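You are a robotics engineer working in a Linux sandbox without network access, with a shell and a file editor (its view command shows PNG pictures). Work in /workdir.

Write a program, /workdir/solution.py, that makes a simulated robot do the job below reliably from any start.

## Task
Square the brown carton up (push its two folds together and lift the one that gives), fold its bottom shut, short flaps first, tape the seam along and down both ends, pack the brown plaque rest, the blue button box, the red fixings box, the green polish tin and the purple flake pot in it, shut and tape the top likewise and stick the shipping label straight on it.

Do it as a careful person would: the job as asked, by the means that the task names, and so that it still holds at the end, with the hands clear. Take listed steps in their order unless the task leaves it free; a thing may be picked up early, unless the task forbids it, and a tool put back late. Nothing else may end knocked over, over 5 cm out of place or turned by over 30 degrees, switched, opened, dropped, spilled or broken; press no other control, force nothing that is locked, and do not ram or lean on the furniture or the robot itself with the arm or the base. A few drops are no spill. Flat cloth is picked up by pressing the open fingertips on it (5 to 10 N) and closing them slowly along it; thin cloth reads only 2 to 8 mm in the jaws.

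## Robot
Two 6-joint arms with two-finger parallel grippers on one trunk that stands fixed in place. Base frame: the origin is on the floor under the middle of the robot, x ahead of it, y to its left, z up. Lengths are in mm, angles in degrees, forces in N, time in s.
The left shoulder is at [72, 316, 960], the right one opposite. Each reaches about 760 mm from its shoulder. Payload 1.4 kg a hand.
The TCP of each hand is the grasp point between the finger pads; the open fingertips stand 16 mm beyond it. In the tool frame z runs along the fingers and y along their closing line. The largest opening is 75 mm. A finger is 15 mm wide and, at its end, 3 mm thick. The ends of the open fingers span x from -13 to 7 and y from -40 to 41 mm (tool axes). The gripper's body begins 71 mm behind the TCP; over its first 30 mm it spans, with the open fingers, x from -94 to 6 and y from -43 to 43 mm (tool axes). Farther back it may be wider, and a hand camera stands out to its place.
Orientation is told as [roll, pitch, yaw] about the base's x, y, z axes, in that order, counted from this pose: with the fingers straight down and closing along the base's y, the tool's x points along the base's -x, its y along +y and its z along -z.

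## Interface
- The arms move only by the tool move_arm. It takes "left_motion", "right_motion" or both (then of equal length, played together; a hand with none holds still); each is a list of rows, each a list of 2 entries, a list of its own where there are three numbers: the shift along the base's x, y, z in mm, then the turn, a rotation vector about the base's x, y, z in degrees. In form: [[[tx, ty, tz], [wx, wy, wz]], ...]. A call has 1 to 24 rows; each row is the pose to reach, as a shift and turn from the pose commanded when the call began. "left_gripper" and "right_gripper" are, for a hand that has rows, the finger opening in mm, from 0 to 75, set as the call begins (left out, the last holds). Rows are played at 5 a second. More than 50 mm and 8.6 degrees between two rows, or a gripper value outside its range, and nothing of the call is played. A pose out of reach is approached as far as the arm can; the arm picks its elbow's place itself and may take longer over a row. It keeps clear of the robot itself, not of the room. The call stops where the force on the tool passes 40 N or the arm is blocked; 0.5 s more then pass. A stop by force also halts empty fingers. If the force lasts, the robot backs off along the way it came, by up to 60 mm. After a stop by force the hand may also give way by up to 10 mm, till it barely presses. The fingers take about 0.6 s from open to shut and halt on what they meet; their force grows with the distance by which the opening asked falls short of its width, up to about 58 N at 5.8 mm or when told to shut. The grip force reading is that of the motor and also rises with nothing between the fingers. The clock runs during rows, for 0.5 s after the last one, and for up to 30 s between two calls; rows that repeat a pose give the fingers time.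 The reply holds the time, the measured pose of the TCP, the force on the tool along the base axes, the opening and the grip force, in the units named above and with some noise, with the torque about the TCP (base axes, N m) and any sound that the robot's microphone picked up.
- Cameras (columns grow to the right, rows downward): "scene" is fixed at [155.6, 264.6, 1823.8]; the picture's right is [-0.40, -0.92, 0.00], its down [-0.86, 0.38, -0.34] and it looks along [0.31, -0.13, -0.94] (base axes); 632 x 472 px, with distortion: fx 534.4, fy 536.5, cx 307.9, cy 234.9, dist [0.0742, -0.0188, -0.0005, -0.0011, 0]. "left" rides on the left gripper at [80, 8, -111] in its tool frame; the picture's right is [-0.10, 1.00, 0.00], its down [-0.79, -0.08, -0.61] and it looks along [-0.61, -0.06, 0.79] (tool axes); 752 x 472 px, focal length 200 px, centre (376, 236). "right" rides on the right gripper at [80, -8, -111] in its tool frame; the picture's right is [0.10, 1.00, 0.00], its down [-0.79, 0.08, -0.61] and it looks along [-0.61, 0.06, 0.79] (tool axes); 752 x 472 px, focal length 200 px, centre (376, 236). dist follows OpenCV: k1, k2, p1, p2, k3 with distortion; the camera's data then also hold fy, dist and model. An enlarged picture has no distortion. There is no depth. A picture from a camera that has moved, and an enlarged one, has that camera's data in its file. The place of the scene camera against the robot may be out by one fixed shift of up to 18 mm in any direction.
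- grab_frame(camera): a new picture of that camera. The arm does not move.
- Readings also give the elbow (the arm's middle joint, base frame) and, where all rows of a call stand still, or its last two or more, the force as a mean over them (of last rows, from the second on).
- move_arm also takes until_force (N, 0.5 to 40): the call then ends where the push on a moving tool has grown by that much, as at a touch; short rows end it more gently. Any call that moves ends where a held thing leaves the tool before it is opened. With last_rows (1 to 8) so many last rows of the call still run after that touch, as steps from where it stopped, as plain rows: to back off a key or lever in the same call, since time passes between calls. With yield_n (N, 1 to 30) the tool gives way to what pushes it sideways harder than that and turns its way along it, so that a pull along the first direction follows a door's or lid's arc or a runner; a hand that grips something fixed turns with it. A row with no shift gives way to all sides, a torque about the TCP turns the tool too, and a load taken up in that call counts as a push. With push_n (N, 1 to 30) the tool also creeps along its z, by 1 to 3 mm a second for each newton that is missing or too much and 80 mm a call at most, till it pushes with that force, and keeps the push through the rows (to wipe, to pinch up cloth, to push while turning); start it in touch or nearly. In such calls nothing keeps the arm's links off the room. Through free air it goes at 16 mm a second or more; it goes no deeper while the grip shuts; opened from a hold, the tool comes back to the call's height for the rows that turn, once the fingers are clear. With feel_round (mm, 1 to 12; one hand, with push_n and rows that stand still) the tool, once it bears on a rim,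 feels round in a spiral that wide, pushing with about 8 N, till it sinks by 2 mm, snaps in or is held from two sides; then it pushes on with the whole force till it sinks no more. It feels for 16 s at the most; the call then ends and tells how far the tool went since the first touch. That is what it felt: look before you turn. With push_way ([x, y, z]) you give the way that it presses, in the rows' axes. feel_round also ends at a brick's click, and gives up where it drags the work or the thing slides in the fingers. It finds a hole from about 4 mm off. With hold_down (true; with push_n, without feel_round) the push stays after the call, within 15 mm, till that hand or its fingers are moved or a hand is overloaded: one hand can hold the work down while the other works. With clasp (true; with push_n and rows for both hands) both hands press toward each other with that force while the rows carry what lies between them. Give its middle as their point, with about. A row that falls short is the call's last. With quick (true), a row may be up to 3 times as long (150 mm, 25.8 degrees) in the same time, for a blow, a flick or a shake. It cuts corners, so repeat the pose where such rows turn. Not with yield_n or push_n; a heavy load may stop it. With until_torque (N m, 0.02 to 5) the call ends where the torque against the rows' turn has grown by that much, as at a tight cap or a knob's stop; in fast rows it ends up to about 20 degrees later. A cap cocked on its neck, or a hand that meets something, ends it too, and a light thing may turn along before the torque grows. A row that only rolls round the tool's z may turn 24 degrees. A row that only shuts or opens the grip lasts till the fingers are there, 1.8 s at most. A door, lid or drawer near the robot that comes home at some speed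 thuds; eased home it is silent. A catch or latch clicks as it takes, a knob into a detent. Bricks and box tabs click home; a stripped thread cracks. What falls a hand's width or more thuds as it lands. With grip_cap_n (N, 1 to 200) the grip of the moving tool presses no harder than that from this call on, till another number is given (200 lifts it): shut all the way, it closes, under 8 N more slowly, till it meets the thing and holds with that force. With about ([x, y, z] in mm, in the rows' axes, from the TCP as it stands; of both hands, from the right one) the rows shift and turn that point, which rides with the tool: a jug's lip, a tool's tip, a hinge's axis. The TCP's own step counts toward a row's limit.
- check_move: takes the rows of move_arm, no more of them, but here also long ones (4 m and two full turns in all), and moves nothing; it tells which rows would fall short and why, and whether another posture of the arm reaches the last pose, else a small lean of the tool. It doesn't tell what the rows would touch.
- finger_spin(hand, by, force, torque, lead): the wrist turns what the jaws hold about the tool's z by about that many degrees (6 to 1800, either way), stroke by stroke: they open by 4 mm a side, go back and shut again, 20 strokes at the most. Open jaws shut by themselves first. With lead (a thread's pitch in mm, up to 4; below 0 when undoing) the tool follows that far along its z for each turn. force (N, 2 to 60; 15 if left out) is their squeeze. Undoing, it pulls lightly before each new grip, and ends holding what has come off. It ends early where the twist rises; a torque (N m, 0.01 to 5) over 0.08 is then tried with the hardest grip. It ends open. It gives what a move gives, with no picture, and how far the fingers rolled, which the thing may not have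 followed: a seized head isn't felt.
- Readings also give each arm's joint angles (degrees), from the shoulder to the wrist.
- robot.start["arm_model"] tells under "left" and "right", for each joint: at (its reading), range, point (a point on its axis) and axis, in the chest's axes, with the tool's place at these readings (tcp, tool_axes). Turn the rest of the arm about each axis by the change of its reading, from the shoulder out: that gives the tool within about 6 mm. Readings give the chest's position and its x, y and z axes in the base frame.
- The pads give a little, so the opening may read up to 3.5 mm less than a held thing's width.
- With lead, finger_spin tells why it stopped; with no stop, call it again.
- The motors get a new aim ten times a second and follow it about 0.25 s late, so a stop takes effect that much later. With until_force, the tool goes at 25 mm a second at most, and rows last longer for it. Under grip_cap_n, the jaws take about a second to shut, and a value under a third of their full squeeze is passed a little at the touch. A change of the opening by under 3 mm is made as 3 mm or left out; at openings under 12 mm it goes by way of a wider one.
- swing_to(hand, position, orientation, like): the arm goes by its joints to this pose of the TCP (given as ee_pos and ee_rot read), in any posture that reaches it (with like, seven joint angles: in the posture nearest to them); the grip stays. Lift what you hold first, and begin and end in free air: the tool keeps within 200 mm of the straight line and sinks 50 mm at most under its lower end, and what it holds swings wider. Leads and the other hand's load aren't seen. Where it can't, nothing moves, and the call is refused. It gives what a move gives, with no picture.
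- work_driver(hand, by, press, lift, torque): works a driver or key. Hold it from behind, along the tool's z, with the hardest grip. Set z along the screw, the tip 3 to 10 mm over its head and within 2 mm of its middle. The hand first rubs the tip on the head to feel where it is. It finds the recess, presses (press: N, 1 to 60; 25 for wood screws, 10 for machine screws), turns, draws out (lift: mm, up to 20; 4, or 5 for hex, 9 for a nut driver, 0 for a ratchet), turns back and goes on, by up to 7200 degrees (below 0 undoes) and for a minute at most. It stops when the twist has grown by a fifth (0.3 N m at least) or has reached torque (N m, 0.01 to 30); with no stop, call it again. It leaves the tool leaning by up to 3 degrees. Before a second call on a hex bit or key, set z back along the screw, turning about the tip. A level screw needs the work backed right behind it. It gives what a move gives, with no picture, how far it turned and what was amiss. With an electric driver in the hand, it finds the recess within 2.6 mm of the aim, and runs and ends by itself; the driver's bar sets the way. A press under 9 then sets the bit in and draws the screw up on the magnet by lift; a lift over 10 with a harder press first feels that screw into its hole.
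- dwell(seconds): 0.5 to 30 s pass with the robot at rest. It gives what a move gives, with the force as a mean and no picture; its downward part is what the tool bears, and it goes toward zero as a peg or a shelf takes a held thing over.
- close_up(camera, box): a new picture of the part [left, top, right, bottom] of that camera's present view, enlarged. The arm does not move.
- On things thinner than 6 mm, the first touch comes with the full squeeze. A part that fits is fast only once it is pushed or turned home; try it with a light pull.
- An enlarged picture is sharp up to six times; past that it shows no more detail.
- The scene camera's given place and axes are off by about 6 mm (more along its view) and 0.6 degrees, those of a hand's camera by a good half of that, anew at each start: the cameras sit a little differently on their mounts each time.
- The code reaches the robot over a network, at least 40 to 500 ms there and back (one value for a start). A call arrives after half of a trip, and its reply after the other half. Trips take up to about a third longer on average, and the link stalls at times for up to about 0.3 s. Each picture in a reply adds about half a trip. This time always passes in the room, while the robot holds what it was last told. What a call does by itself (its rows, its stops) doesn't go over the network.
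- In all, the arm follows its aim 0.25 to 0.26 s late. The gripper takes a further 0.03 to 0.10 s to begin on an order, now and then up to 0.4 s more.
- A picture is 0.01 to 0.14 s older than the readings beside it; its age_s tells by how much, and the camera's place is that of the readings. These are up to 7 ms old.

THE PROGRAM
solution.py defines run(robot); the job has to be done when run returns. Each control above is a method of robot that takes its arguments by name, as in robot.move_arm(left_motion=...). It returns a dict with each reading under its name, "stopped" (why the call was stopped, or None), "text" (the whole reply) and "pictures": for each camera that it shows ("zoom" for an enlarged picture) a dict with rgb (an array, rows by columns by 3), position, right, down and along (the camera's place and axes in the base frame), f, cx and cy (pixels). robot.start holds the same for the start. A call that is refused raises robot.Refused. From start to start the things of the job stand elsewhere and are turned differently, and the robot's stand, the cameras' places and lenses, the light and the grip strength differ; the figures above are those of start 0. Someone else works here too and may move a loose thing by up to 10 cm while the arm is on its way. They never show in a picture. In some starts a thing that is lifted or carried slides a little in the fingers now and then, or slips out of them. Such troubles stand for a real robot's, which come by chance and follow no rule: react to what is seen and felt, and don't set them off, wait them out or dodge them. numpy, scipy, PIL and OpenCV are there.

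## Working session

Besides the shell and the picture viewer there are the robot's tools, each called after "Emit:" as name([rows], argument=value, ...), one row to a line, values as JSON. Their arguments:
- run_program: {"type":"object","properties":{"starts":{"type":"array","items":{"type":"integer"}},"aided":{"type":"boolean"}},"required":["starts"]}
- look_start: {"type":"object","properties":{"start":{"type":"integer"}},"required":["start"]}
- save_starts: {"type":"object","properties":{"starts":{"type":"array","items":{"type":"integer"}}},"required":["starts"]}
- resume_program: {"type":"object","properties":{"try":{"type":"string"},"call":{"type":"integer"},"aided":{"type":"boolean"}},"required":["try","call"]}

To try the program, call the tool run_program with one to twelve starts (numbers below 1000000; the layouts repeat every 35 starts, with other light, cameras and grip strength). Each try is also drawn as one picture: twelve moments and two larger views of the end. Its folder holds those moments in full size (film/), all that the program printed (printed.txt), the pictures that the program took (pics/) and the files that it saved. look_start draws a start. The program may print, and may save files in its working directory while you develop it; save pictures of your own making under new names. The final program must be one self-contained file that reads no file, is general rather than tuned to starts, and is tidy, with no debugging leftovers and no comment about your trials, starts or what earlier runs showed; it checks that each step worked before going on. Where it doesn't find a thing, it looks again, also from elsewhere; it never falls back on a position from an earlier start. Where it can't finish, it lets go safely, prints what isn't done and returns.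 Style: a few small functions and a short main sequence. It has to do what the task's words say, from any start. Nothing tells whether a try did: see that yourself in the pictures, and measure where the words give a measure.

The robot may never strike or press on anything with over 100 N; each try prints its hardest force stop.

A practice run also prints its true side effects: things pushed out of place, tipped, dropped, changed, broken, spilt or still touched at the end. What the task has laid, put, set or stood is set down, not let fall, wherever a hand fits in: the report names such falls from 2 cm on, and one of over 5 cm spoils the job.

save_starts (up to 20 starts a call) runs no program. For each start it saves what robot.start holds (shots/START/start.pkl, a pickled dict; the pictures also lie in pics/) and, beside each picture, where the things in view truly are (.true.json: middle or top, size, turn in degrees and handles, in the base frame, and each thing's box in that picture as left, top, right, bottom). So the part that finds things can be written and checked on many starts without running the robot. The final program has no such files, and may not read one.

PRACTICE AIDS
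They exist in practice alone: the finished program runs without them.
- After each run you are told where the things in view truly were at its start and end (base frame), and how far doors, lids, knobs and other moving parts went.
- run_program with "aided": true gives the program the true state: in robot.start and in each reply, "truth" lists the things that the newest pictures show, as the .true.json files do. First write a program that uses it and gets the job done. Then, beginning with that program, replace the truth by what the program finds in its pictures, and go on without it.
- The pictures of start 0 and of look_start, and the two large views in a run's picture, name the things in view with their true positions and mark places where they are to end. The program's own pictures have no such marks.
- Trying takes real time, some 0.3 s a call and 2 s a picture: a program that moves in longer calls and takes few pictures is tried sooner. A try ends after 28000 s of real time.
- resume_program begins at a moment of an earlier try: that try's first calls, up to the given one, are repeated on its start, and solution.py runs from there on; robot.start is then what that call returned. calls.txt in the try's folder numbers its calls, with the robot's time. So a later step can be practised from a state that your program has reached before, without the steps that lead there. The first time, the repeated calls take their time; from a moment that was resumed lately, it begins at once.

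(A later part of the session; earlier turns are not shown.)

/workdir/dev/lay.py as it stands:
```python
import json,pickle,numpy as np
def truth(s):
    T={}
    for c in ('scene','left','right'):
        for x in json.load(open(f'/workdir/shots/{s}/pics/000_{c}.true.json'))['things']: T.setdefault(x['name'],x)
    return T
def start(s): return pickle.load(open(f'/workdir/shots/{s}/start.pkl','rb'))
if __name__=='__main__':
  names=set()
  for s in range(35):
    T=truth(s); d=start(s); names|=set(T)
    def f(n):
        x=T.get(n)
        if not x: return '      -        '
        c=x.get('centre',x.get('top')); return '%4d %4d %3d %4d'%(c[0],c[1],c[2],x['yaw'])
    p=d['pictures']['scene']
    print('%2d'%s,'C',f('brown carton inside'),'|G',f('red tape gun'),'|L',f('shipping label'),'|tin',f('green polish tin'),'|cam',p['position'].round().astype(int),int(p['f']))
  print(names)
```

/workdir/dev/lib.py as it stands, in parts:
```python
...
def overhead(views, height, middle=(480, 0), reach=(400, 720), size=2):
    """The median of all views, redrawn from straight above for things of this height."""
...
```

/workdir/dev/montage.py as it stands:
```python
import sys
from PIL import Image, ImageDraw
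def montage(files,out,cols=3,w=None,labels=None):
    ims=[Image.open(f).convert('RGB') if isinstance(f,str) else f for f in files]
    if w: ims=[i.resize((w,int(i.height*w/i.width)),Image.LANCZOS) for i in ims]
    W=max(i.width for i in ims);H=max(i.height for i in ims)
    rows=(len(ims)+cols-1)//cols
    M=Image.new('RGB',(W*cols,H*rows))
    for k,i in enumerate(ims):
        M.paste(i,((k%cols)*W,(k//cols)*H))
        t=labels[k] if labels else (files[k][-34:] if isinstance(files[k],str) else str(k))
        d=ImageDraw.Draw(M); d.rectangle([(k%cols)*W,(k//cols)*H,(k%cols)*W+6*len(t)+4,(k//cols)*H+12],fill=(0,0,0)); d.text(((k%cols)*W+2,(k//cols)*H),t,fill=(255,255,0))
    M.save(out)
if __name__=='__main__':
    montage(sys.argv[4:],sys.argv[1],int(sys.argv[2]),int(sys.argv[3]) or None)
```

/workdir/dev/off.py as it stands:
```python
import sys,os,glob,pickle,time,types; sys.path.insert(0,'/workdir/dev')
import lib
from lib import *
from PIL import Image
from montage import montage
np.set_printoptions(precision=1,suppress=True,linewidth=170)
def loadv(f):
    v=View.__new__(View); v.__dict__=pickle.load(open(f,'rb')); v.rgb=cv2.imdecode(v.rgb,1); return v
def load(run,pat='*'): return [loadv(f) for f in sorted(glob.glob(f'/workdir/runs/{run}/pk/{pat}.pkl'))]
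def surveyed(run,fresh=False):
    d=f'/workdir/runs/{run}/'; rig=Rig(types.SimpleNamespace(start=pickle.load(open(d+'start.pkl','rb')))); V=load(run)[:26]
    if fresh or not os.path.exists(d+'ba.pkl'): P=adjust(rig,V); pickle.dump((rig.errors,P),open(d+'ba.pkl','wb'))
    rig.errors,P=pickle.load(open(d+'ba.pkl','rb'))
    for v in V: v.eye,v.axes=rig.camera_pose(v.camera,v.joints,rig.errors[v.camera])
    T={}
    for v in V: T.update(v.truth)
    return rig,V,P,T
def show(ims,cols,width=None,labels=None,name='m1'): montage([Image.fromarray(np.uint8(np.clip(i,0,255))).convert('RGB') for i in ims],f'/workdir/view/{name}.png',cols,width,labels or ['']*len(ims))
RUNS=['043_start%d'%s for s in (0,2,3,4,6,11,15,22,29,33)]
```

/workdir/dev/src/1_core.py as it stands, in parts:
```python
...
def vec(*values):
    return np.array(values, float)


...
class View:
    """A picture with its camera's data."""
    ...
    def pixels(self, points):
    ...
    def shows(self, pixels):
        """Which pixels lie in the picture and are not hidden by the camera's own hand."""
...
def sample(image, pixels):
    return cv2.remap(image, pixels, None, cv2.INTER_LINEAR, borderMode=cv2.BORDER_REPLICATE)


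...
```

```bash
cd /workdir/runs; ls 020_start29; for r in 020 021 022 024 027; do echo "=== $r"; cat ${r}_start29/solution.py | grep -v '^import\|^from\|^sys'; done
```

```text
calls.txt
film
film.png
log.txt
pics
pk
printed.txt
solution.py
state.pkl
=== 020
def run(robot):
    b=Bot(robot,29); b.grab('scene')
    c=V(428,80,740); Rc=rot(Z,5); ex,ey=Rc[:,0],Rc[:,1]
    see=lambda l='': carton(b.look(c-ey*60+Z*70,200,l))
    RL=lambda t: Rc@rot(X,-t)@DOWN; RR=lambda t: Rc@rot(X,t)@DOWN; I=np.interp
    A=c+122*ey; D=c-120*ey; C=c-295*ey
    b.move(left=tip(A+12*ey+Z*80,RL(28)),right=tip(C-10*ey+Z*100,RR(0)),lg=0,rg=0)
    b.move(left=[tip(A+12*ey+Z*8,RL(28)),tip(A+2*ey+Z*1,RL(28))],right=[tip(C-10*ey,RR(0)),tip(C-2*ey-Z,RR(0))],step=20); b.show()
    def both(a,F,sh=0):
        u=-ey*cs(a)[0]+Z*cs(a)[1]; n=-ey*cs(a)[1]-Z*cs(a)[0]; Cn=D+170*u-sh*ey; d=unit(A-sh*ey-Cn)
        k=I(a,[30,90],[0,1]); t=Cn+(1-k)*(-5*ey-6*Z)+k*(6*n-16*u+3*Z)
        return push('left',tip(A-sh*ey+Z*I(a,[40,70,130],[0,10,14])+ey*I(a,[70,130],[0,14]),RL(I(a,[70,130],[28,68]))),-F*ey*(d@ey)),push('right',tip(t,RR(I(a,[20,90,160],[0,15,5]))),F*d)
    def go(L,**k):
        P=[both(*x) for x in L]; b.move(left=[p[0] for p in P],right=[p[1] for p in P],**k); b.show(); return see()
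    go([(2,8),(5,16),(6,26),(8,26)],step=12)
    go([(12,22),(20,14),(30,9),(45,6),(60,5),(75,4)],step=20)
    go([(80,4,80),(90,4,165)],step=25)
    go([(a,4,165) for a in (100,110,120,130)],step=20); b.mark('130')
    c=c-165*ey; D=c-120*ey; see=lambda l='': carton(b.look(c+ey*60+Z*70,200,l))
    def over(a,r,F):
        u=-ey*cs(a)[0]+Z*cs(a)[1]; n=-ey*cs(a)[1]-Z*cs(a)[0]; return push('right',tip(D+r*u+3*Z+5*n,RR(I(a,[20,90,160],[0,15,5]))),-F*Z)
    b.move(right=over(130,148,4)); b.show(); see()
    b.move(left=[b.rel('left',40*ey+10*Z),b.rel('left',100*ey+30*Z),b.rel('left',180*ey+80*Z)],right=[over(134,146,4),over(138,144,4),over(142,143,4)],step=20); b.show(); see()
    b.move(right=[over(a,143,4) for a in (150,158)],step=10); b.show('right'); see()
    b.move(right=[over(a,143,0) for a in (150,140,130)],step=20); b.show('right'); see()
    b.move(right=[over(a,150,0) for a in (120,110,100,90,80)]); b.show('right'); T=see(); b.mark('over')
    for n,t in T.items():
        if 'wall' in n or 'flap' in n: print(n,t['centre'],t['pivot'])
=== 021
def run(robot):
    b=Bot(robot,29); b.resume('020_start29',7)
    c=V(428,82,740); Rc=rot(Z,5); ex,ey=Rc[:,0],Rc[:,1]
    see=lambda l='': carton(b.look(c-ey*90+Z*70,200,l))
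    RL=lambda t: Rc@rot(X,-t)@DOWN; RR=lambda t: Rc@rot(X,t)@DOWN; I=np.interp
    A=c+122*ey; D=c-120*ey
    U=lambda a: -ey*cs(a)[0]+Z*cs(a)[1]
    def stop(a,F,sh): return push('left',tip(A-sh*ey+Z*I(a,[40,70],[2,10])+ey*I(a,[70,110],[0,8]),RL(I(a,[70,110],[28,50]))),-F*ey)
    def lift(a,F):
        n=-ey*cs(a)[1]-Z*cs(a)[0]; Cn=D+170*U(a); k=I(a,[30,90],[0,1]); t=Cn+(1-k)*(-5*ey-6*Z)+k*(6*n-16*U(a)+3*Z)
        return push('right',tip(t,RR(I(a,[20,90],[0,15]))),F*unit(A-Cn))
    def vee(a,H,N,sh=0,off=0):
        x=I(a,[60,90,110],[42,31,24]); return push('right',tip(D+170*U(a)+7*Z+(x-sh)*ey+off*(Z-ey),RR(I(a,[110,150],[30,0])),(0,20,16)),H*ey-N*Z)
    b.move(left=[stop(a,1,0) for a in (60,45,30,20)],right=[lift(a,0) for a in (60,45,30,20)]); b.show(); T=see(); a0=T['right wall']['now']
    b.move(right=[b.rel('right',-20*ey),vee(a0,0,0,0,60)],rg=0); b.move(right=vee(a0,0,0,0,30),rg=40); b.move(right=vee(a0,0,0)); b.show(); see(); b.mark('vee')
    L=[(45,0),(60,0),(75,0),(82,80),(90,165),(100,165),(110,165)]
    b.move(left=[stop(a,3,s) for a,s in L],right=[vee(a,3,I(a,[90,110],[3,10]),s) for a,s in L],step=25); b.show(); see()
    b.move(left=[b.rel('left',40*ey+20*Z),b.rel('left',100*ey+50*Z),b.rel('left',200*ey+120*Z)],right=vee(115,0,8,165)); b.show(); see()
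    b.move(right=[vee(a,0,4,165) for a in (125,135,145,152,158)],step=15); b.show('right'); see()
    b.move(right=[vee(a,0,1,165) for a in (145,135,125,115,105)]+[vee(95,0,0,165,8),vee(90,0,0,165,40)],step=25); b.show('right'); T=see(); b.mark('over')
    for n,t in T.items():
        if 'wall' in n or 'flap' in n: print(n,t['centre'],t['pivot'])
=== 022
def run(robot):
    b=Bot(robot,29); b.resume('021_start29',13)
    c=V(428,82,740); Rc=rot(Z,5); ex,ey=Rc[:,0],Rc[:,1]
    see=lambda l='': carton(b.look(c-ey*90+Z*70,200,l))
    RL=lambda t: Rc@rot(X,-t)@DOWN; RR=lambda t: Rc@rot(X,t)@DOWN; I=np.interp
    A=c+122*ey; D=c-120*ey
    U=lambda a: -ey*cs(a)[0]+Z*cs(a)[1]
    def stop(a,F,sh): return push('left',tip(A-sh*ey+Z*I(a,[45,75],[2,30])+ey*I(a,[45,75,110],[0,-5,13]),RL(I(a,[70,110],[28,50]))),-F*ey)
    def lift(a,F):
        n=-ey*cs(a)[1]-Z*cs(a)[0]; Cn=D+170*U(a); k=I(a,[30,90],[0,1]); t=Cn+(1-k)*(-5*ey-6*Z)+k*(6*n-16*U(a)+3*Z)
        return push('right',tip(t,RR(I(a,[20,90],[0,15]))),F*unit(A-Cn))
    def vee(a,H,N,sh=0,off=0):
        x=I(a,[60,90,110],[42,31,24]); return push('right',tip(D+170*U(a)+7*Z+(x-sh)*ey+off*(Z-ey),RR(I(a,[110,150],[30,0])),(0,20,16)),H*ey-N*Z)
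    L=[(45,0),(60,0),(75,0),(82,80),(90,155),(100,155),(110,155)]
    b.move(left=[stop(a,3,s) for a,s in L],right=[vee(a,3,I(a,[90,110],[3,10]),s) for a,s in L],step=25); b.show(); see()
    b.move(left=[b.rel('left',40*ey+20*Z),b.rel('left',100*ey+50*Z),b.rel('left',200*ey+120*Z)],right=vee(115,0,8,155)); b.show(); see()
    b.move(right=[vee(a,0,4,155) for a in (125,135,145,152,158)],step=15); b.show('right'); see()
    b.move(right=[vee(a,0,1,155) for a in (145,135,125,115,105)]+[vee(95,0,0,155,8),vee(90,0,0,155,40)],step=25); b.show('right'); T=see(); b.mark('over')
    for n,t in T.items():
        if 'wall' in n or 'flap' in n: print(n,t['centre'],t['pivot'])
=== 024
def run(robot):
    b=Bot(robot,29); b.resume('023_start29',19)
    c=V(432,-77,740); Rc=rot(Z,2); ex,ey=Rc[:,0],Rc[:,1]
    see=lambda l='': carton(b.look(c+Z*70,200,l))
    RR=lambda t: Rc@rot(X,t)@DOWN; I=np.interp
    U=lambda a: -ey*cs(a)[0]+Z*cs(a)[1]
    def vee(a,H,N,off=0):
        x=I(a,[60,90,110],[42,31,24]); return push('right',tip(c-120*ey+170*U(a)+7*Z+x*ey+off*(Z-ey),RR(I(a,[110,150],[30,0])),(0,20,16)),H*ey-N*Z)
    for top,N,wait in ((125,4,20),(135,10,0),(135,10,15),(135,20,15)):
        b.move(right=[vee(a,0,n) for a,n in ((125,4),(top,N))],step=15)
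        if wait: b.call('dwell',seconds=wait)
        print(top,N,wait); b.show('right'); see()
        b.move(right=[vee(a,0,0) for a in (120,110,100)]+[vee(90,0,0,8),vee(80,0,0,15),vee(70,0,0,25)],step=15); T=see(); c[:2]=T['carton']['centre'][:2]; a=T['right wall']['now']
        b.call('dwell',seconds=10); see()
        if N==20: return
        b.move(left=[tip(c+160*ey+80*Z,RR(-50)),tip(c+130*ey+25*Z,RR(-50))])
        b.move(right=[vee(a,0,0,15),vee(a,0,4)]+[vee(x,0,6) for x in np.linspace(a,110,5)],step=15)
        b.move(left=[b.rel('left',40*ey+20*Z),b.rel('left',140*ey+80*Z)]); T=see(); c[:2]=T['carton']['centre'][:2]
=== 027
def run(robot):
    b=Bot(robot,29); b.resume('024_start29',36)
    see=lambda l='': carton(b.look(V(430,-30,850),260,l))
    def go(L,**k): b.move(**{h:[clasp(h,*x) for x in L] for h in SIGN},**k); b.show()
    c=V(432,-97,858)
    b.move(right=b.rel('right',V(0,-60,20)))
    go([(c+Z*60,150,0,50,2),(c,110,0,25,2)],lg=75,rg=75); see()
    go([(c,110,0,0,2),(c,110,8,0,2)],step=15,hold=2); see()
    go([(c+Z*40,110,8,0,2),(V(450,0,950),125,8)],step=25); see()
    go([(V(460,0,945),155,8),(V(470,0,905),200,8)],step=25,turn=6); see()
    go([(V(470,0,876),200,8)],step=10,hold=2); see()
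    go([(V(470,0,876),200,0),(V(470,0,876),200,0,40)],step=15); see(); b.mark('standing')
```

```bash
cd /workdir/runs; for r in 023 029 033 034 039 040 041 042; do echo "=== $r"; cat ${r}_start29/solution.py | grep -v '^import\|^from\|^sys'; done
```

```text
=== 023
def run(robot):
    b=Bot(robot,29); b.resume('022_start29',17)
    c=V(437,-71,740); Rc=rot(Z,2); ex,ey=Rc[:,0],Rc[:,1]
    see=lambda l='': carton(b.look(c+Z*70,200,l))
    RR=lambda t: Rc@rot(X,t)@DOWN; I=np.interp
    U=lambda a: -ey*cs(a)[0]+Z*cs(a)[1]
    def vee(a,H,N,off=0):
        x=I(a,[60,90,110],[42,31,24]); return push('right',tip(c-120*ey+170*U(a)+7*Z+x*ey+off*(Z-ey),RR(I(a,[110,150],[30,0])),(0,20,16)),H*ey-N*Z)
    for top,wait in ((125,0),(125,15),(133,0),(133,15)):
        b.move(right=[vee(a,0,4) for a in (120,top)],step=15)
        if wait: b.call('dwell',seconds=wait)
        b.show('right'); see()
        b.move(right=[vee(a,0,0) for a in (120,110,100)]+[vee(90,0,0,8),vee(80,0,0,15),vee(70,0,0,25)],step=15); T=see(); c[:2]=T['carton']['centre'][:2]; a=T['right wall']['now']
        b.move(right=[vee(a,0,0,15),vee(a,0,8)]+[vee(x,2,8) for x in np.linspace(a,110,5)],step=15); T=see(); c[:2]=T['carton']['centre'][:2]
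=== 029
def run(robot):
    b=Bot(robot,29); b.resume('028_start29',62)
    see=lambda l='': carton(b.look(V(437,0,930),170,l))
    c=V(433,0,926.5); Rc=rot(Z,-2)
    def sf(h,a,F=0,off=0,r=60):
        tilt=np.interp(a,[0,90,135,160],[60,45,30,10])
        n=-SIGN[h]*Rc@Y; u=n*cs(a)[1]+Z*cs(a)[0]; m=-n*cs(a)[0]+Z*cs(a)[1]
        return push(h,tip(c-120*n+r*u+(3.5+off)*m,frame(n*cs(tilt)[1]-Z*cs(tilt)[0],x=-n),(7,0,16)),-F*m)
    def lf(h,a,F=0,off=0,r=62):
        tilt=55; s=-SIGN[h]*Rc@Y
        n=-SIGN[h]*Rc@X; u=n*cs(a)[1]+Z*cs(a)[0]; m=-n*cs(a)[0]+Z*cs(a)[1]
        return push(h,tip(c+4*Z-85*n-15*s+r*u+(3.5+off)*m-4*n,frame(s*cs(tilt)[1]-Z*cs(tilt)[0],x=-s),(7,0,16)),-F*m)
    def go(f,L,**k): b.move(**{h:[f(h,*x) for x in L] for h in SIGN},**k); b.show()
    go(sf,[(145,3,0,55)],step=20,hold=2); see()
    b.call('dwell',seconds=14); see()
    go(sf,[(110,0),(85,0),(70,0,10)]); see(); b.mark('short')
    b.move(**{h:lf(h,45,0,0,135) for h in SIGN})
    go(lf,[(0,0,15,100),(0,0,15)]); see()
    go(lf,[(0,0),(22,3),(45,3)],step=20); see()
    go(lf,[(68,3),(90,5)],step=20,hold=2); see()
    b.call('dwell',seconds=15); b.mark('long held')
    go(lf,[(70,0),(55,0,20)]); see(); b.mark('long')
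=== 033
def run(robot):
    b=Bot(robot,29); b.resume('029_start29',68)
    see=lambda l='': carton(b.look(V(437,0,930),200,l))
    def go(f,L,**k): b.move(**{h:[f(h,*x) for x in L] for h in SIGN},**k); b.show()
    c=V(433,-3,880)
    go(lambda h,x,y,z:tip(c+SIGN[h]*V(x,y,0)+z*Z,side_R(h,68,SIGN[h]*10)),[(0,90,120),(0,170,120),(115,170,0)])
    def turn(h,a,off): return tip(c+rot(Z,a)@V(88.5+off,90,0)*SIGN[h],side_R(h,68,SIGN[h]*10))
    go(turn,[(-3,25)]); see()
    go(turn,[(0,10),(20,5),(40,5),(60,5),(80,5),(100,5),(100,40)],step=25); T=see()
    yaw=T['carton']['yaw']+90; c=centre(T); c[2]=930.5; print(c,yaw)
    lf=lambda h,*x: flap(h,c,yaw-90,85,*x)
    go(lf,[(0,0,30),(0,0,10)])
    go(lf,[(0,0),(22,3),(45,3)],step=20); see()
    go(lf,[(68,3),(90,5)],step=20,hold=2); see()
    b.call('dwell',seconds=15); b.mark('long held')
    go(lf,[(70,0),(55,0,20)]); see(); b.mark('long')
=== 034
def run(robot):
    b=Bot(robot,29); b.resume('033_start29',79)
    see=lambda l='': carton(b.look(V(430,-30,930),170,l))
    def go(f,L,**k): b.move(**{h:[f(h,*x) for x in L] for h in SIGN},**k); b.show()
    go(lambda h,*x: flap(h,V(443,-1,930),8,85,*x),[(70,0),(45,0,20),(0,0,40)])
    b.move(lg=75,rg=75)
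    def cl(h,c,F,gap=0):
        n=-SIGN[h]*rot(Z,6)@Y; return push(h,tip(c-(88.5+gap)*n,side_R(h,68,6),(7,0,16)),F*n,(7,0,16))
    go(cl,[(V(443,-1,880),0,25),(V(443,-1,880),5),(V(405,-50,882),5),(V(405,-50,880),0,30)],step=20); T=see()
    c=centre(T); c[2]=934; yaw=T['carton']['yaw']; Rc=rot(Z,yaw); t=-Rc@X; print(c,yaw)
    lf=lambda h,*x: flap(h,c-4*Z,yaw,85,*x)
    go(lf,[(0,0,40),(45,0,20),(68,2),(90,4)],lg=0,rg=0)
    RL=Rc@rot(X,-62)@DOWN
    b.move(left=[lf('left',65),lf('left',45,0,25)]); b.swing('left',*tip(c+Rc@V(-30,70,80),RL))
    b.move(right=flap('right',c-4*Z+70*Rc@X,yaw,85,90,4,0,50))
    b.move(left=[tip(c+Rc@V(-30,20,50),RL),tip(c+Rc@V(-30,-15,20),RL),push('left',tip(c+Rc@V(-30,-15,3),RL),-8*Z)],step=20); b.show(); see()
    b.move(right=[b.rel('right',V(0,-60,40)),b.rel('right',V(-30,-160,40))]); see()
    G=V(522,-334,786); RG=rot(Z,-42); g=gun_grip(20,-55); P=(G+RG@g[0],RG@g[1])
    b.swing('right',P[0]+Z*150,P[1]); b.move(right=P,rg=50,step=25,hold=2); b.move(rg=0,hold=5); b.show()
    b.move(right=gun_cmd(g,(P[0]+Z*180,P[1]))); b.grab('scene'); b.mark('gun')
    W=lambda s,z,d,F=V(0,0,0): gun_cmd(g,gun_pose(g,c+s*t+z*Z,t,d),F)
    b.swing('right',*gun_cmd(g,gun_pose(g,V(560,-230,950),rot(Z,-15)@t,-45)))
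    b.move(right=W(-160,20,-40)); b.move(right=W(-148,-35,-12),step=15,turn=5,hold=2); b.show('right'); print(Rc.T@(roller_at(b,g)-c)); see(); b.mark('at wall')
    for F in (3,6):
        b.move(right=W(-136,-35,-12,F*t),step=10,hold=3); b.show(); print(Rc.T@(roller_at(b,g)-c)); see()
    b.move(right=[W(-136,-10,-20,5*t),W(-132,8,-30,4*t-4*Z),W(-120,12,-40,-6*Z),W(-50,12,-45,-6*Z)],step=10,turn=4,hold=2); b.show(); print(Rc.T@(roller_at(b,g)-c)); see(); b.mark('top')
=== 039
def run(robot):
    b=Bot(robot,29); b.resume('034_start29',96)
    see=lambda l='': carton(b.look(V(430,-50,930),170,l))
    g=gun_grip(20,-55); c=V(453,-52,929); Rc=rot(Z,7); t=-Rc@X
    p,RL=b.pose('left'); p=p+RL@V(0,0,16); L=lambda F: push('left',tip(p,RL),-10*Z-(F@t)*t*.9); print(Rc.T@(p-c))
    W=lambda s,z,d,F=V(0,0,0): gun_cmd(g,gun_pose(g,c+s*t+z*Z,t,d),F,3.7)
    def go(P,step=10,left=True):
        r=b.move(right=[W(*a) for a in P],left=[L(a[3]) for a in P] if left else None,step=step,turn=4); print(P[-1][:3],Rc.T@(roller_at(b,g)-c),b.force('right'),b.force('left'),b.q('right'))
    b.swing('right',*gun_cmd(g,gun_pose(g,V(560,-230,950),rot(Z,-15)@t,-45)))
    O=0*t; N=6
    b.move(right=W(-160,30,-40)); go([(-150,-50,-16,O)],15); see(); b.mark('at wall')
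    go([(-135,-50,-16,N*t)],5); go([(-135,-10,-22,N*t)],5); see()
    go([(-138,-10,-22,O),(-138,18,-30,O),(-112,20,-35,O)]); go([(-112,12,-35,-N*Z)],5); go([(-20,12,-40,-N*Z)]); see(); b.mark('top')
    p=c+Rc@V(0,50,3)
    b.move(left=[b.rel('left',V(0,5,30)),tip(p+25*Z,RL),L(O)],step=15)
    go([(112,12,-45,-N*Z)]); see(); b.mark('near')
    go([(112,18,-45,O),(140,18,-52,O),(140,-12,-52,O)]); go([(135,-12,-52,-N*t)],5); go([(135,-60,-52,-N*t)],5); see()
    go([(135,-60,-30,-N*t)],5); go([(160,-60,-30,O),(160,20,-40,O)]); b.mark('cut')
    b.move(left=[b.rel('left',V(0,20,60)),b.rel('left',V(0,200,90))],right=b.rel('right',V(60,-150,20))); see(); b.mark('done')
    b.swing('left',*peek(b,'left',V(660,200,900),V(560,-50,890))); b.look(V(560,-50,910),120,cam='left')
    b.swing('left',*peek(b,'left',V(200,150,960),V(330,-60,890))); b.look(V(330,-60,900),120,cam='left')
=== 040
def run(robot):
    b=Bot(robot,29); b.resume('039_start29',110)
    see=lambda l='': carton(b.look(V(440,-20,880),250,l))
    g=gun_grip(20,-55); c=V(457,-46,929); Rc=rot(Z,5); t=-Rc@X
    p,RL=b.pose('left'); p=p+RL@V(0,0,16); L=lambda F: push('left',tip(p,RL),-12*Z-(F@t)*t); print(Rc.T@(p-c))
    W=lambda s,z,d,F=V(0,0,0): gun_cmd(g,gun_pose(g,c+s*t+z*Z,t,d),F,3.7)
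    def go(P,step=10,left=True):
        r=b.move(right=[W(*a) for a in P],left=[L(a[3]) for a in P] if left else None,step=step,turn=4); print(P[-1][:3],Rc.T@(roller_at(b,g)-c),b.force('right'),b.force('left'),b.q('right'))
    O=0*t; N=8
    go([(112,18,-45,O),(140,18,-52,O),(140,-15,-52,O)]); go([(135,-15,-52,-N*t)],5)
    for z in (-35,-55,-75,-90): go([(135,z,-52,-N*t)],5)
    go([(135,-90,-30,-N*t)],5); go([(160,-90,-30,O),(160,20,-40,O)]); b.mark('cut')
    b.move(left=[b.rel('left',V(0,20,60)),b.rel('left',V(-130,100,60))]); b.look(V(330,-60,880),120,cam='left')
    b.move(right=W(0,30,-40)); b.move(right=b.rel('right',V(0,-100,0)))
    G=V(511,-325,785); RG=rot(Z,-2); P=(G+RG@g[0],RG@g[1])
    b.swing('right',*gun_cmd(g,(P[0]+Z*180,P[1]))); see()
    b.move(right=gun_cmd(g,(P[0]+Z*20,P[1]))); b.move(right=P,step=8,hold=2); b.show('right'); b.move(rg=50,hold=3); b.move(right=b.rel('right',Z*170)); T=see(); b.mark('gun back')
    c=centre(T); yaw=T['carton']['yaw']; c[2]=910; print(c,yaw)
    def two(f,L,**k): b.move(**{h:[f(h,*x) for x in L] for h in SIGN},**k); b.show()
    for h in SIGN: b.swing(h,*clasp(h,c+30*Z,165,0,50,yaw,55,88.5))
    c1=V(440,0,910)
    two(clasp,[(c,165,0,20,yaw,55,88.5),(c,165,5,0,yaw,55,88.5),(c1,165,5,0,0,55,88.5),(c1,165,0,40,0,55,88.5)],lg=75,rg=75,step=20); T=see(); b.mark('slid')
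    b.move(left=[b.rel('left',V(150,0,0)),spin('left',c1,0,123.5,60,25)],right=[b.rel('right',V(-150,0,0)),spin('right',c1,0,123.5,60,25)],lg=0,rg=0); see()
    two(spin,[(c1,a,123.5,60,5) for a in range(0,100,15)]+[(c1,90,123.5,60,40)],step=20); T=see(); b.mark('spun')
    c=centre(T); yaw=(T['carton']['yaw']+180)%180-90; print(c,yaw)
    for k,(z0,dx,z1) in enumerate(((876,0,828),(858,-22,815))):
        c=V(c[0]+dx,c[1],z0)
        two(clasp,[(c,110,0,50,yaw)]); two(clasp,[(c,110,0,25,yaw)],lg=75,rg=75,hold=2)
        two(clasp,[(c,110,0,0,yaw),(c,110,8,0,yaw)],step=15,hold=2); see()
        two(clasp,[(c+Z*40,110,8,0,yaw),(V(450,0,945),125,8,0,0,35),(V(455,0,935),155,8,0,0,45),(V(460,0,z1+30),200,8,0,0,60)],step=25,turn=6); see()
        two(clasp,[(V(460,0,z1),200,8,0,0,60)],step=10,hold=2)
        two(clasp,[(V(460,0,z1),200,0,0,0,60),(V(460,0,z1+10),200,0,20,0,60),(V(460,0,880),200,0,50,0,50)],step=15); T=see(); b.mark('turned'); c=centre(T); yaw=0; print(c)
    for h in SIGN: b.grab(h)
=== 041
def run(robot):
    b=Bot(robot,29); b.resume('040_start29',129)
    c=V(463,-480,830); Rl=rot(Z,-2); R=Rl@frame(X*cs(58)[1]-Z*cs(58)[0],x=Y)
    def see():
        p,Q=b.pose('right'); T=things(b.look(p+V(35,0,-15),60,cam='right')); x=T.get('shipping label'); b.show('right'); print(x and (x['centre'],x['yaw'],x['tilt'],x['size']))
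    P=lambda x,z=0: tip(c+Rl@V(x,0,z),R)
    b.swing('right',*P(-90,60)); b.move(right=P(-75),rg=24,hold=2); see()
    b.move(right=P(-41),step=10,hold=2); see(); b.mark('at label')
    b.move(rg=0,hold=5); see(); b.mark('pinched')
    for x,z in ((-41,15),(-38,35),(-30,60),(-40,100),(-60,130)):
        b.move(right=P(x,z),step=6); see()
    b.look(b.pose('right')[0],150)
=== 042
def run(robot):
    b=Bot(robot,29); b.resume('041_start29',146)
    Rc=rot(Z,5); c=V(471,-38,929)+Rc@V(0,-43,0); R=lambda t: Rc@frame(X*cs(t)[1]-Z*cs(t)[0],x=Y)
    def see():
        T=things(b.look(c,70,cam='left')); x=T.get('shipping label'); b.show(); print(x and (Rc.T@(x['centre']-c),x['yaw'],x['tilt'],x['size']))
    P=lambda x,z,t=65: tip(c+Rc@V(x,0,z),R(t))
    RL=Rc@rot(X,-50)@DOWN; Lf=lambda x,z,F=0,y=0: push('left',tip(c+Rc@V(x,y,z),RL),-F*Z)
    b.look(V(760,0,850),170)
    b.move(right=b.rel('right',V(0,0,60)),left=Lf(40,60,0,80)); b.move(right=P(-35,90),hold=2); see(); b.mark('over')
    for x,z in ((-33,65),(-33,45),(-37,25),(-41,10)):
        b.move(right=P(x,z),step=6); see()
    b.move(left=[Lf(20,30),Lf(20,3,6)],step=15,hold=2); see(); b.mark('pressed')
    b.move(right=P(-41,14),rg=12,hold=3); see()
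    b.move(right=P(-75,20),step=6); see()
    b.move(right=P(-120,60)); see()
    for x in (-5,-28,-48,45): b.move(left=[b.rel('left',25*Z),Lf(x,20),Lf(x,3,6)],step=15,hold=1)
    b.move(left=[b.rel('left',25*Z),Lf(40,60,0,80)]); see(); b.look(c,150)
```

```bash
cd /workdir/dev; python - <<E
from off import *
ims=[]
for r in RUNS[:4]:
    rig,V,P,T=surveyed(r)
    t=time.time(); o=overhead(V,12); print(time.time()-t)
    ims.append(o.rgb)
show(ims,2)
E
```

```text
0.6285388469696045
0.5385525226593018
0.5314333438873291
0.5291836261749268
```

View /workdir/view/m1.png

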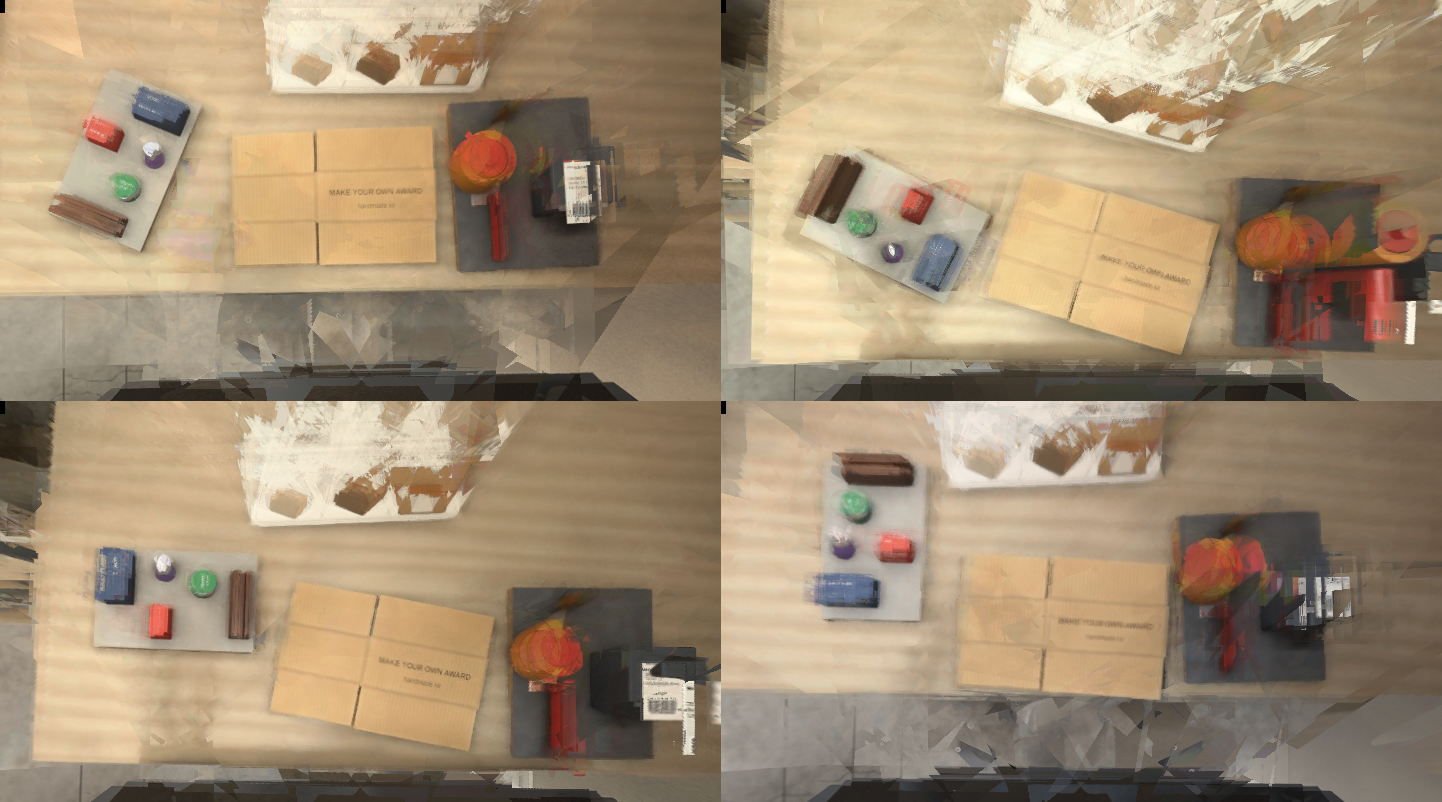

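```bash
cd /workdir/dev; python - <<E
from off import *
import lay
# colours of things in the start scene pictures of all 35 layouts
N=['brown plaque rest','blue button box','red fixings box','green polish tin','purple flake pot','shipping label']
out={n:[] for n in N+['table','med']}
for s in range(35):
    d=lay.start(s); T=lay.truth(s); v=View('scene',d['pictures']['scene'])
    import json
    B={x['name']:x for x in json.load(open(f'/workdir/shots/{s}/pics/000_scene.true.json'))['things']}
    for n in N:
        if n in B:
            l,t,r,b=B[n]['box']; u,w=int((l+r)/2),int((t+b)/2); out[n].append(np.median(v.rgb[w-3:w+4,u-3:u+4].reshape(-1,3),0))
    out['med'].append(np.median(v.rgb[100:300,150:450].reshape(-1,3),0))
for n,c in out.items():
    if c:
        c=np.array(c); L=np.log(c+8); ch=L-L.mean(1,keepdims=True); print(n,len(c),np.median(c,0),'chroma sd',(100*(np.percentile(ch,84,0)-np.percentile(ch,16,0))/2).round(),'lum sd',(100*L.mean(1).std()).round())
ims=[]
for r in RUNS:
    rig,V,P,T=surveyed(r)
    for n,z in (('brown plaque rest',36),('blue button box',40),('red fixings box',42),('green polish tin',34),('purple flake pot',50)):
        ims.append(overhead(V,z,T[n]['centre'][:2],(70,70),1).rgb)
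show(ims,10)
E
```

```text
Traceback (most recent call last):
  File "<stdin>", line 12, in <module>
KeyError: 'box'
```

View /workdir/view/m1.png

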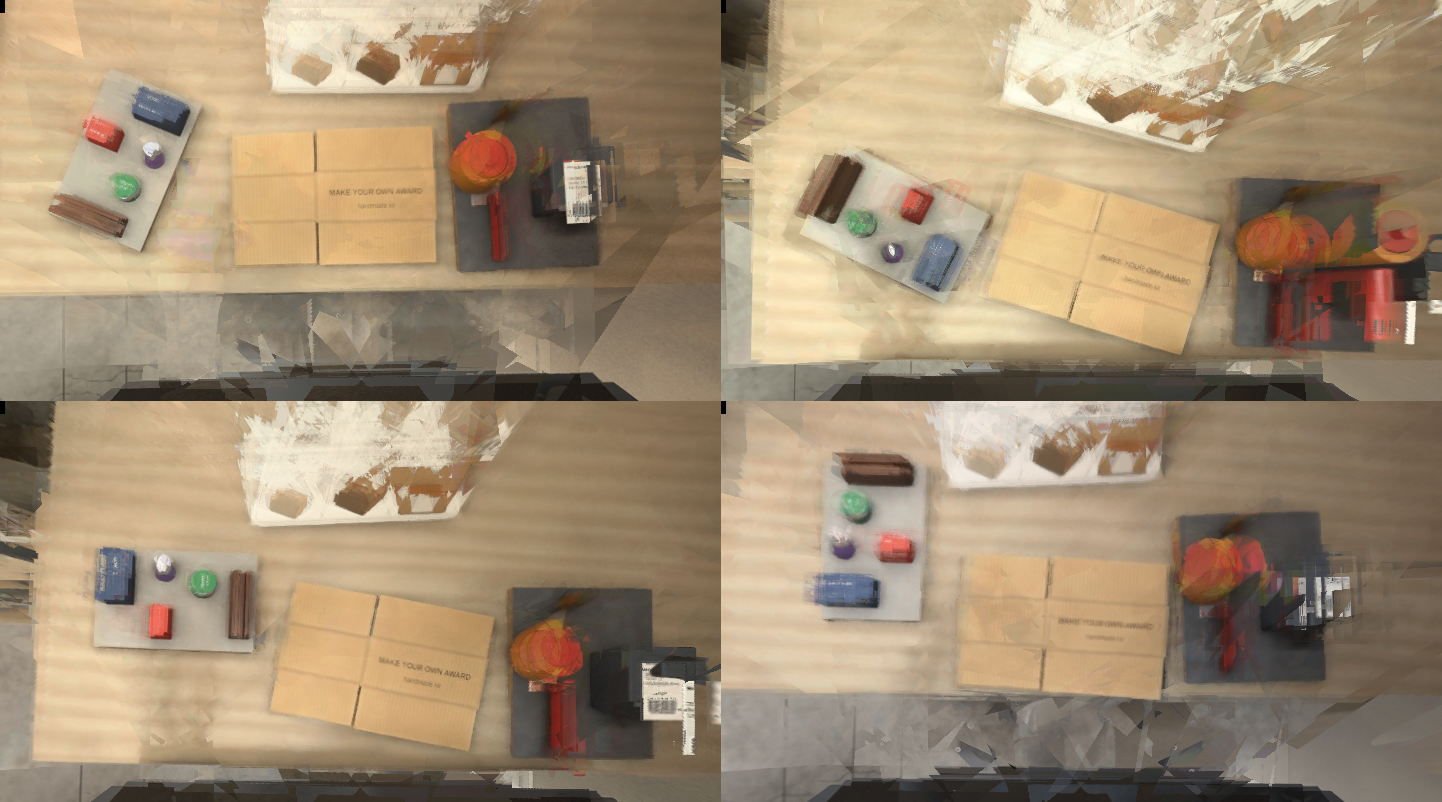

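```bash
cd /workdir/dev; python - <<E
from off import *
ims=[]; out={}
for r in RUNS:
    rig,V,P,T=surveyed(r)
    for n,z in (('brown plaque rest',36),('blue button box',40),('red fixings box',42),('green polish tin',34),('purple flake pot',50)):
        ims.append(overhead(V,z,T[n]['centre'][:2],(70,70),1).rgb)
    for n,z,o in (('brown plaque rest',36,0),('blue button box',40,0),('red fixings box',42,0),('green polish tin',34,0),('purple flake pot',50,0),('carton',10,0),('order board',12,0),('shipping label',87,0),('red tape gun',65,0)):
        c=vec(*T[n]['centre'][:2],z); g=c+np.stack(np.broadcast_arrays(np.arange(-14,15,2)[:,None],np.arange(-14,15,2),0),-1)
        for v in V:
            p=v.pixels(g)
            if v.shows(p).all(): out.setdefault(n,[]).append(np.median(sample(v.rgb,p).reshape(-1,3),0))
for n,c in out.items():
    c=np.array(c); L=np.log(c+15); ch=L-L.mean(1,keepdims=True); print(n,len(c),np.median(c,0),'chroma sd',(100*(np.percentile(ch,84,0)-np.percentile(ch,16,0))/2).round(),'lum sd',(100*L.mean(1).std()).round())
show(ims,10)
E
```

```text
brown plaque rest 104 [134.  100.   77.5] chroma sd [6. 1. 5.] lum sd 20.0
blue button box 110 [109.5 124.  146. ] chroma sd [5. 1. 5.] lum sd 14.0
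red fixings box 119 [237. 136. 119.] chroma sd [13.  5.  8.] lum sd 15.0
green polish tin 117 [130. 175. 134.] chroma sd [8. 8. 3.] lum sd 15.0
purple flake pot 108 [238.  233.5 235. ] chroma sd [2. 1. 3.] lum sd 20.0
carton 147 [224. 185. 134.] chroma sd [3. 1. 4.] lum sd 21.0
order board 125 [193. 179. 164.] chroma sd [3. 1. 3.] lum sd 14.0
shipping label 80 [235.  227.5 211.5] chroma sd [2. 1. 3.] lum sd 26.0
red tape gun 122 [186. 106.  57.] chroma sd [10. 16. 14.] lum sd 15.0
```

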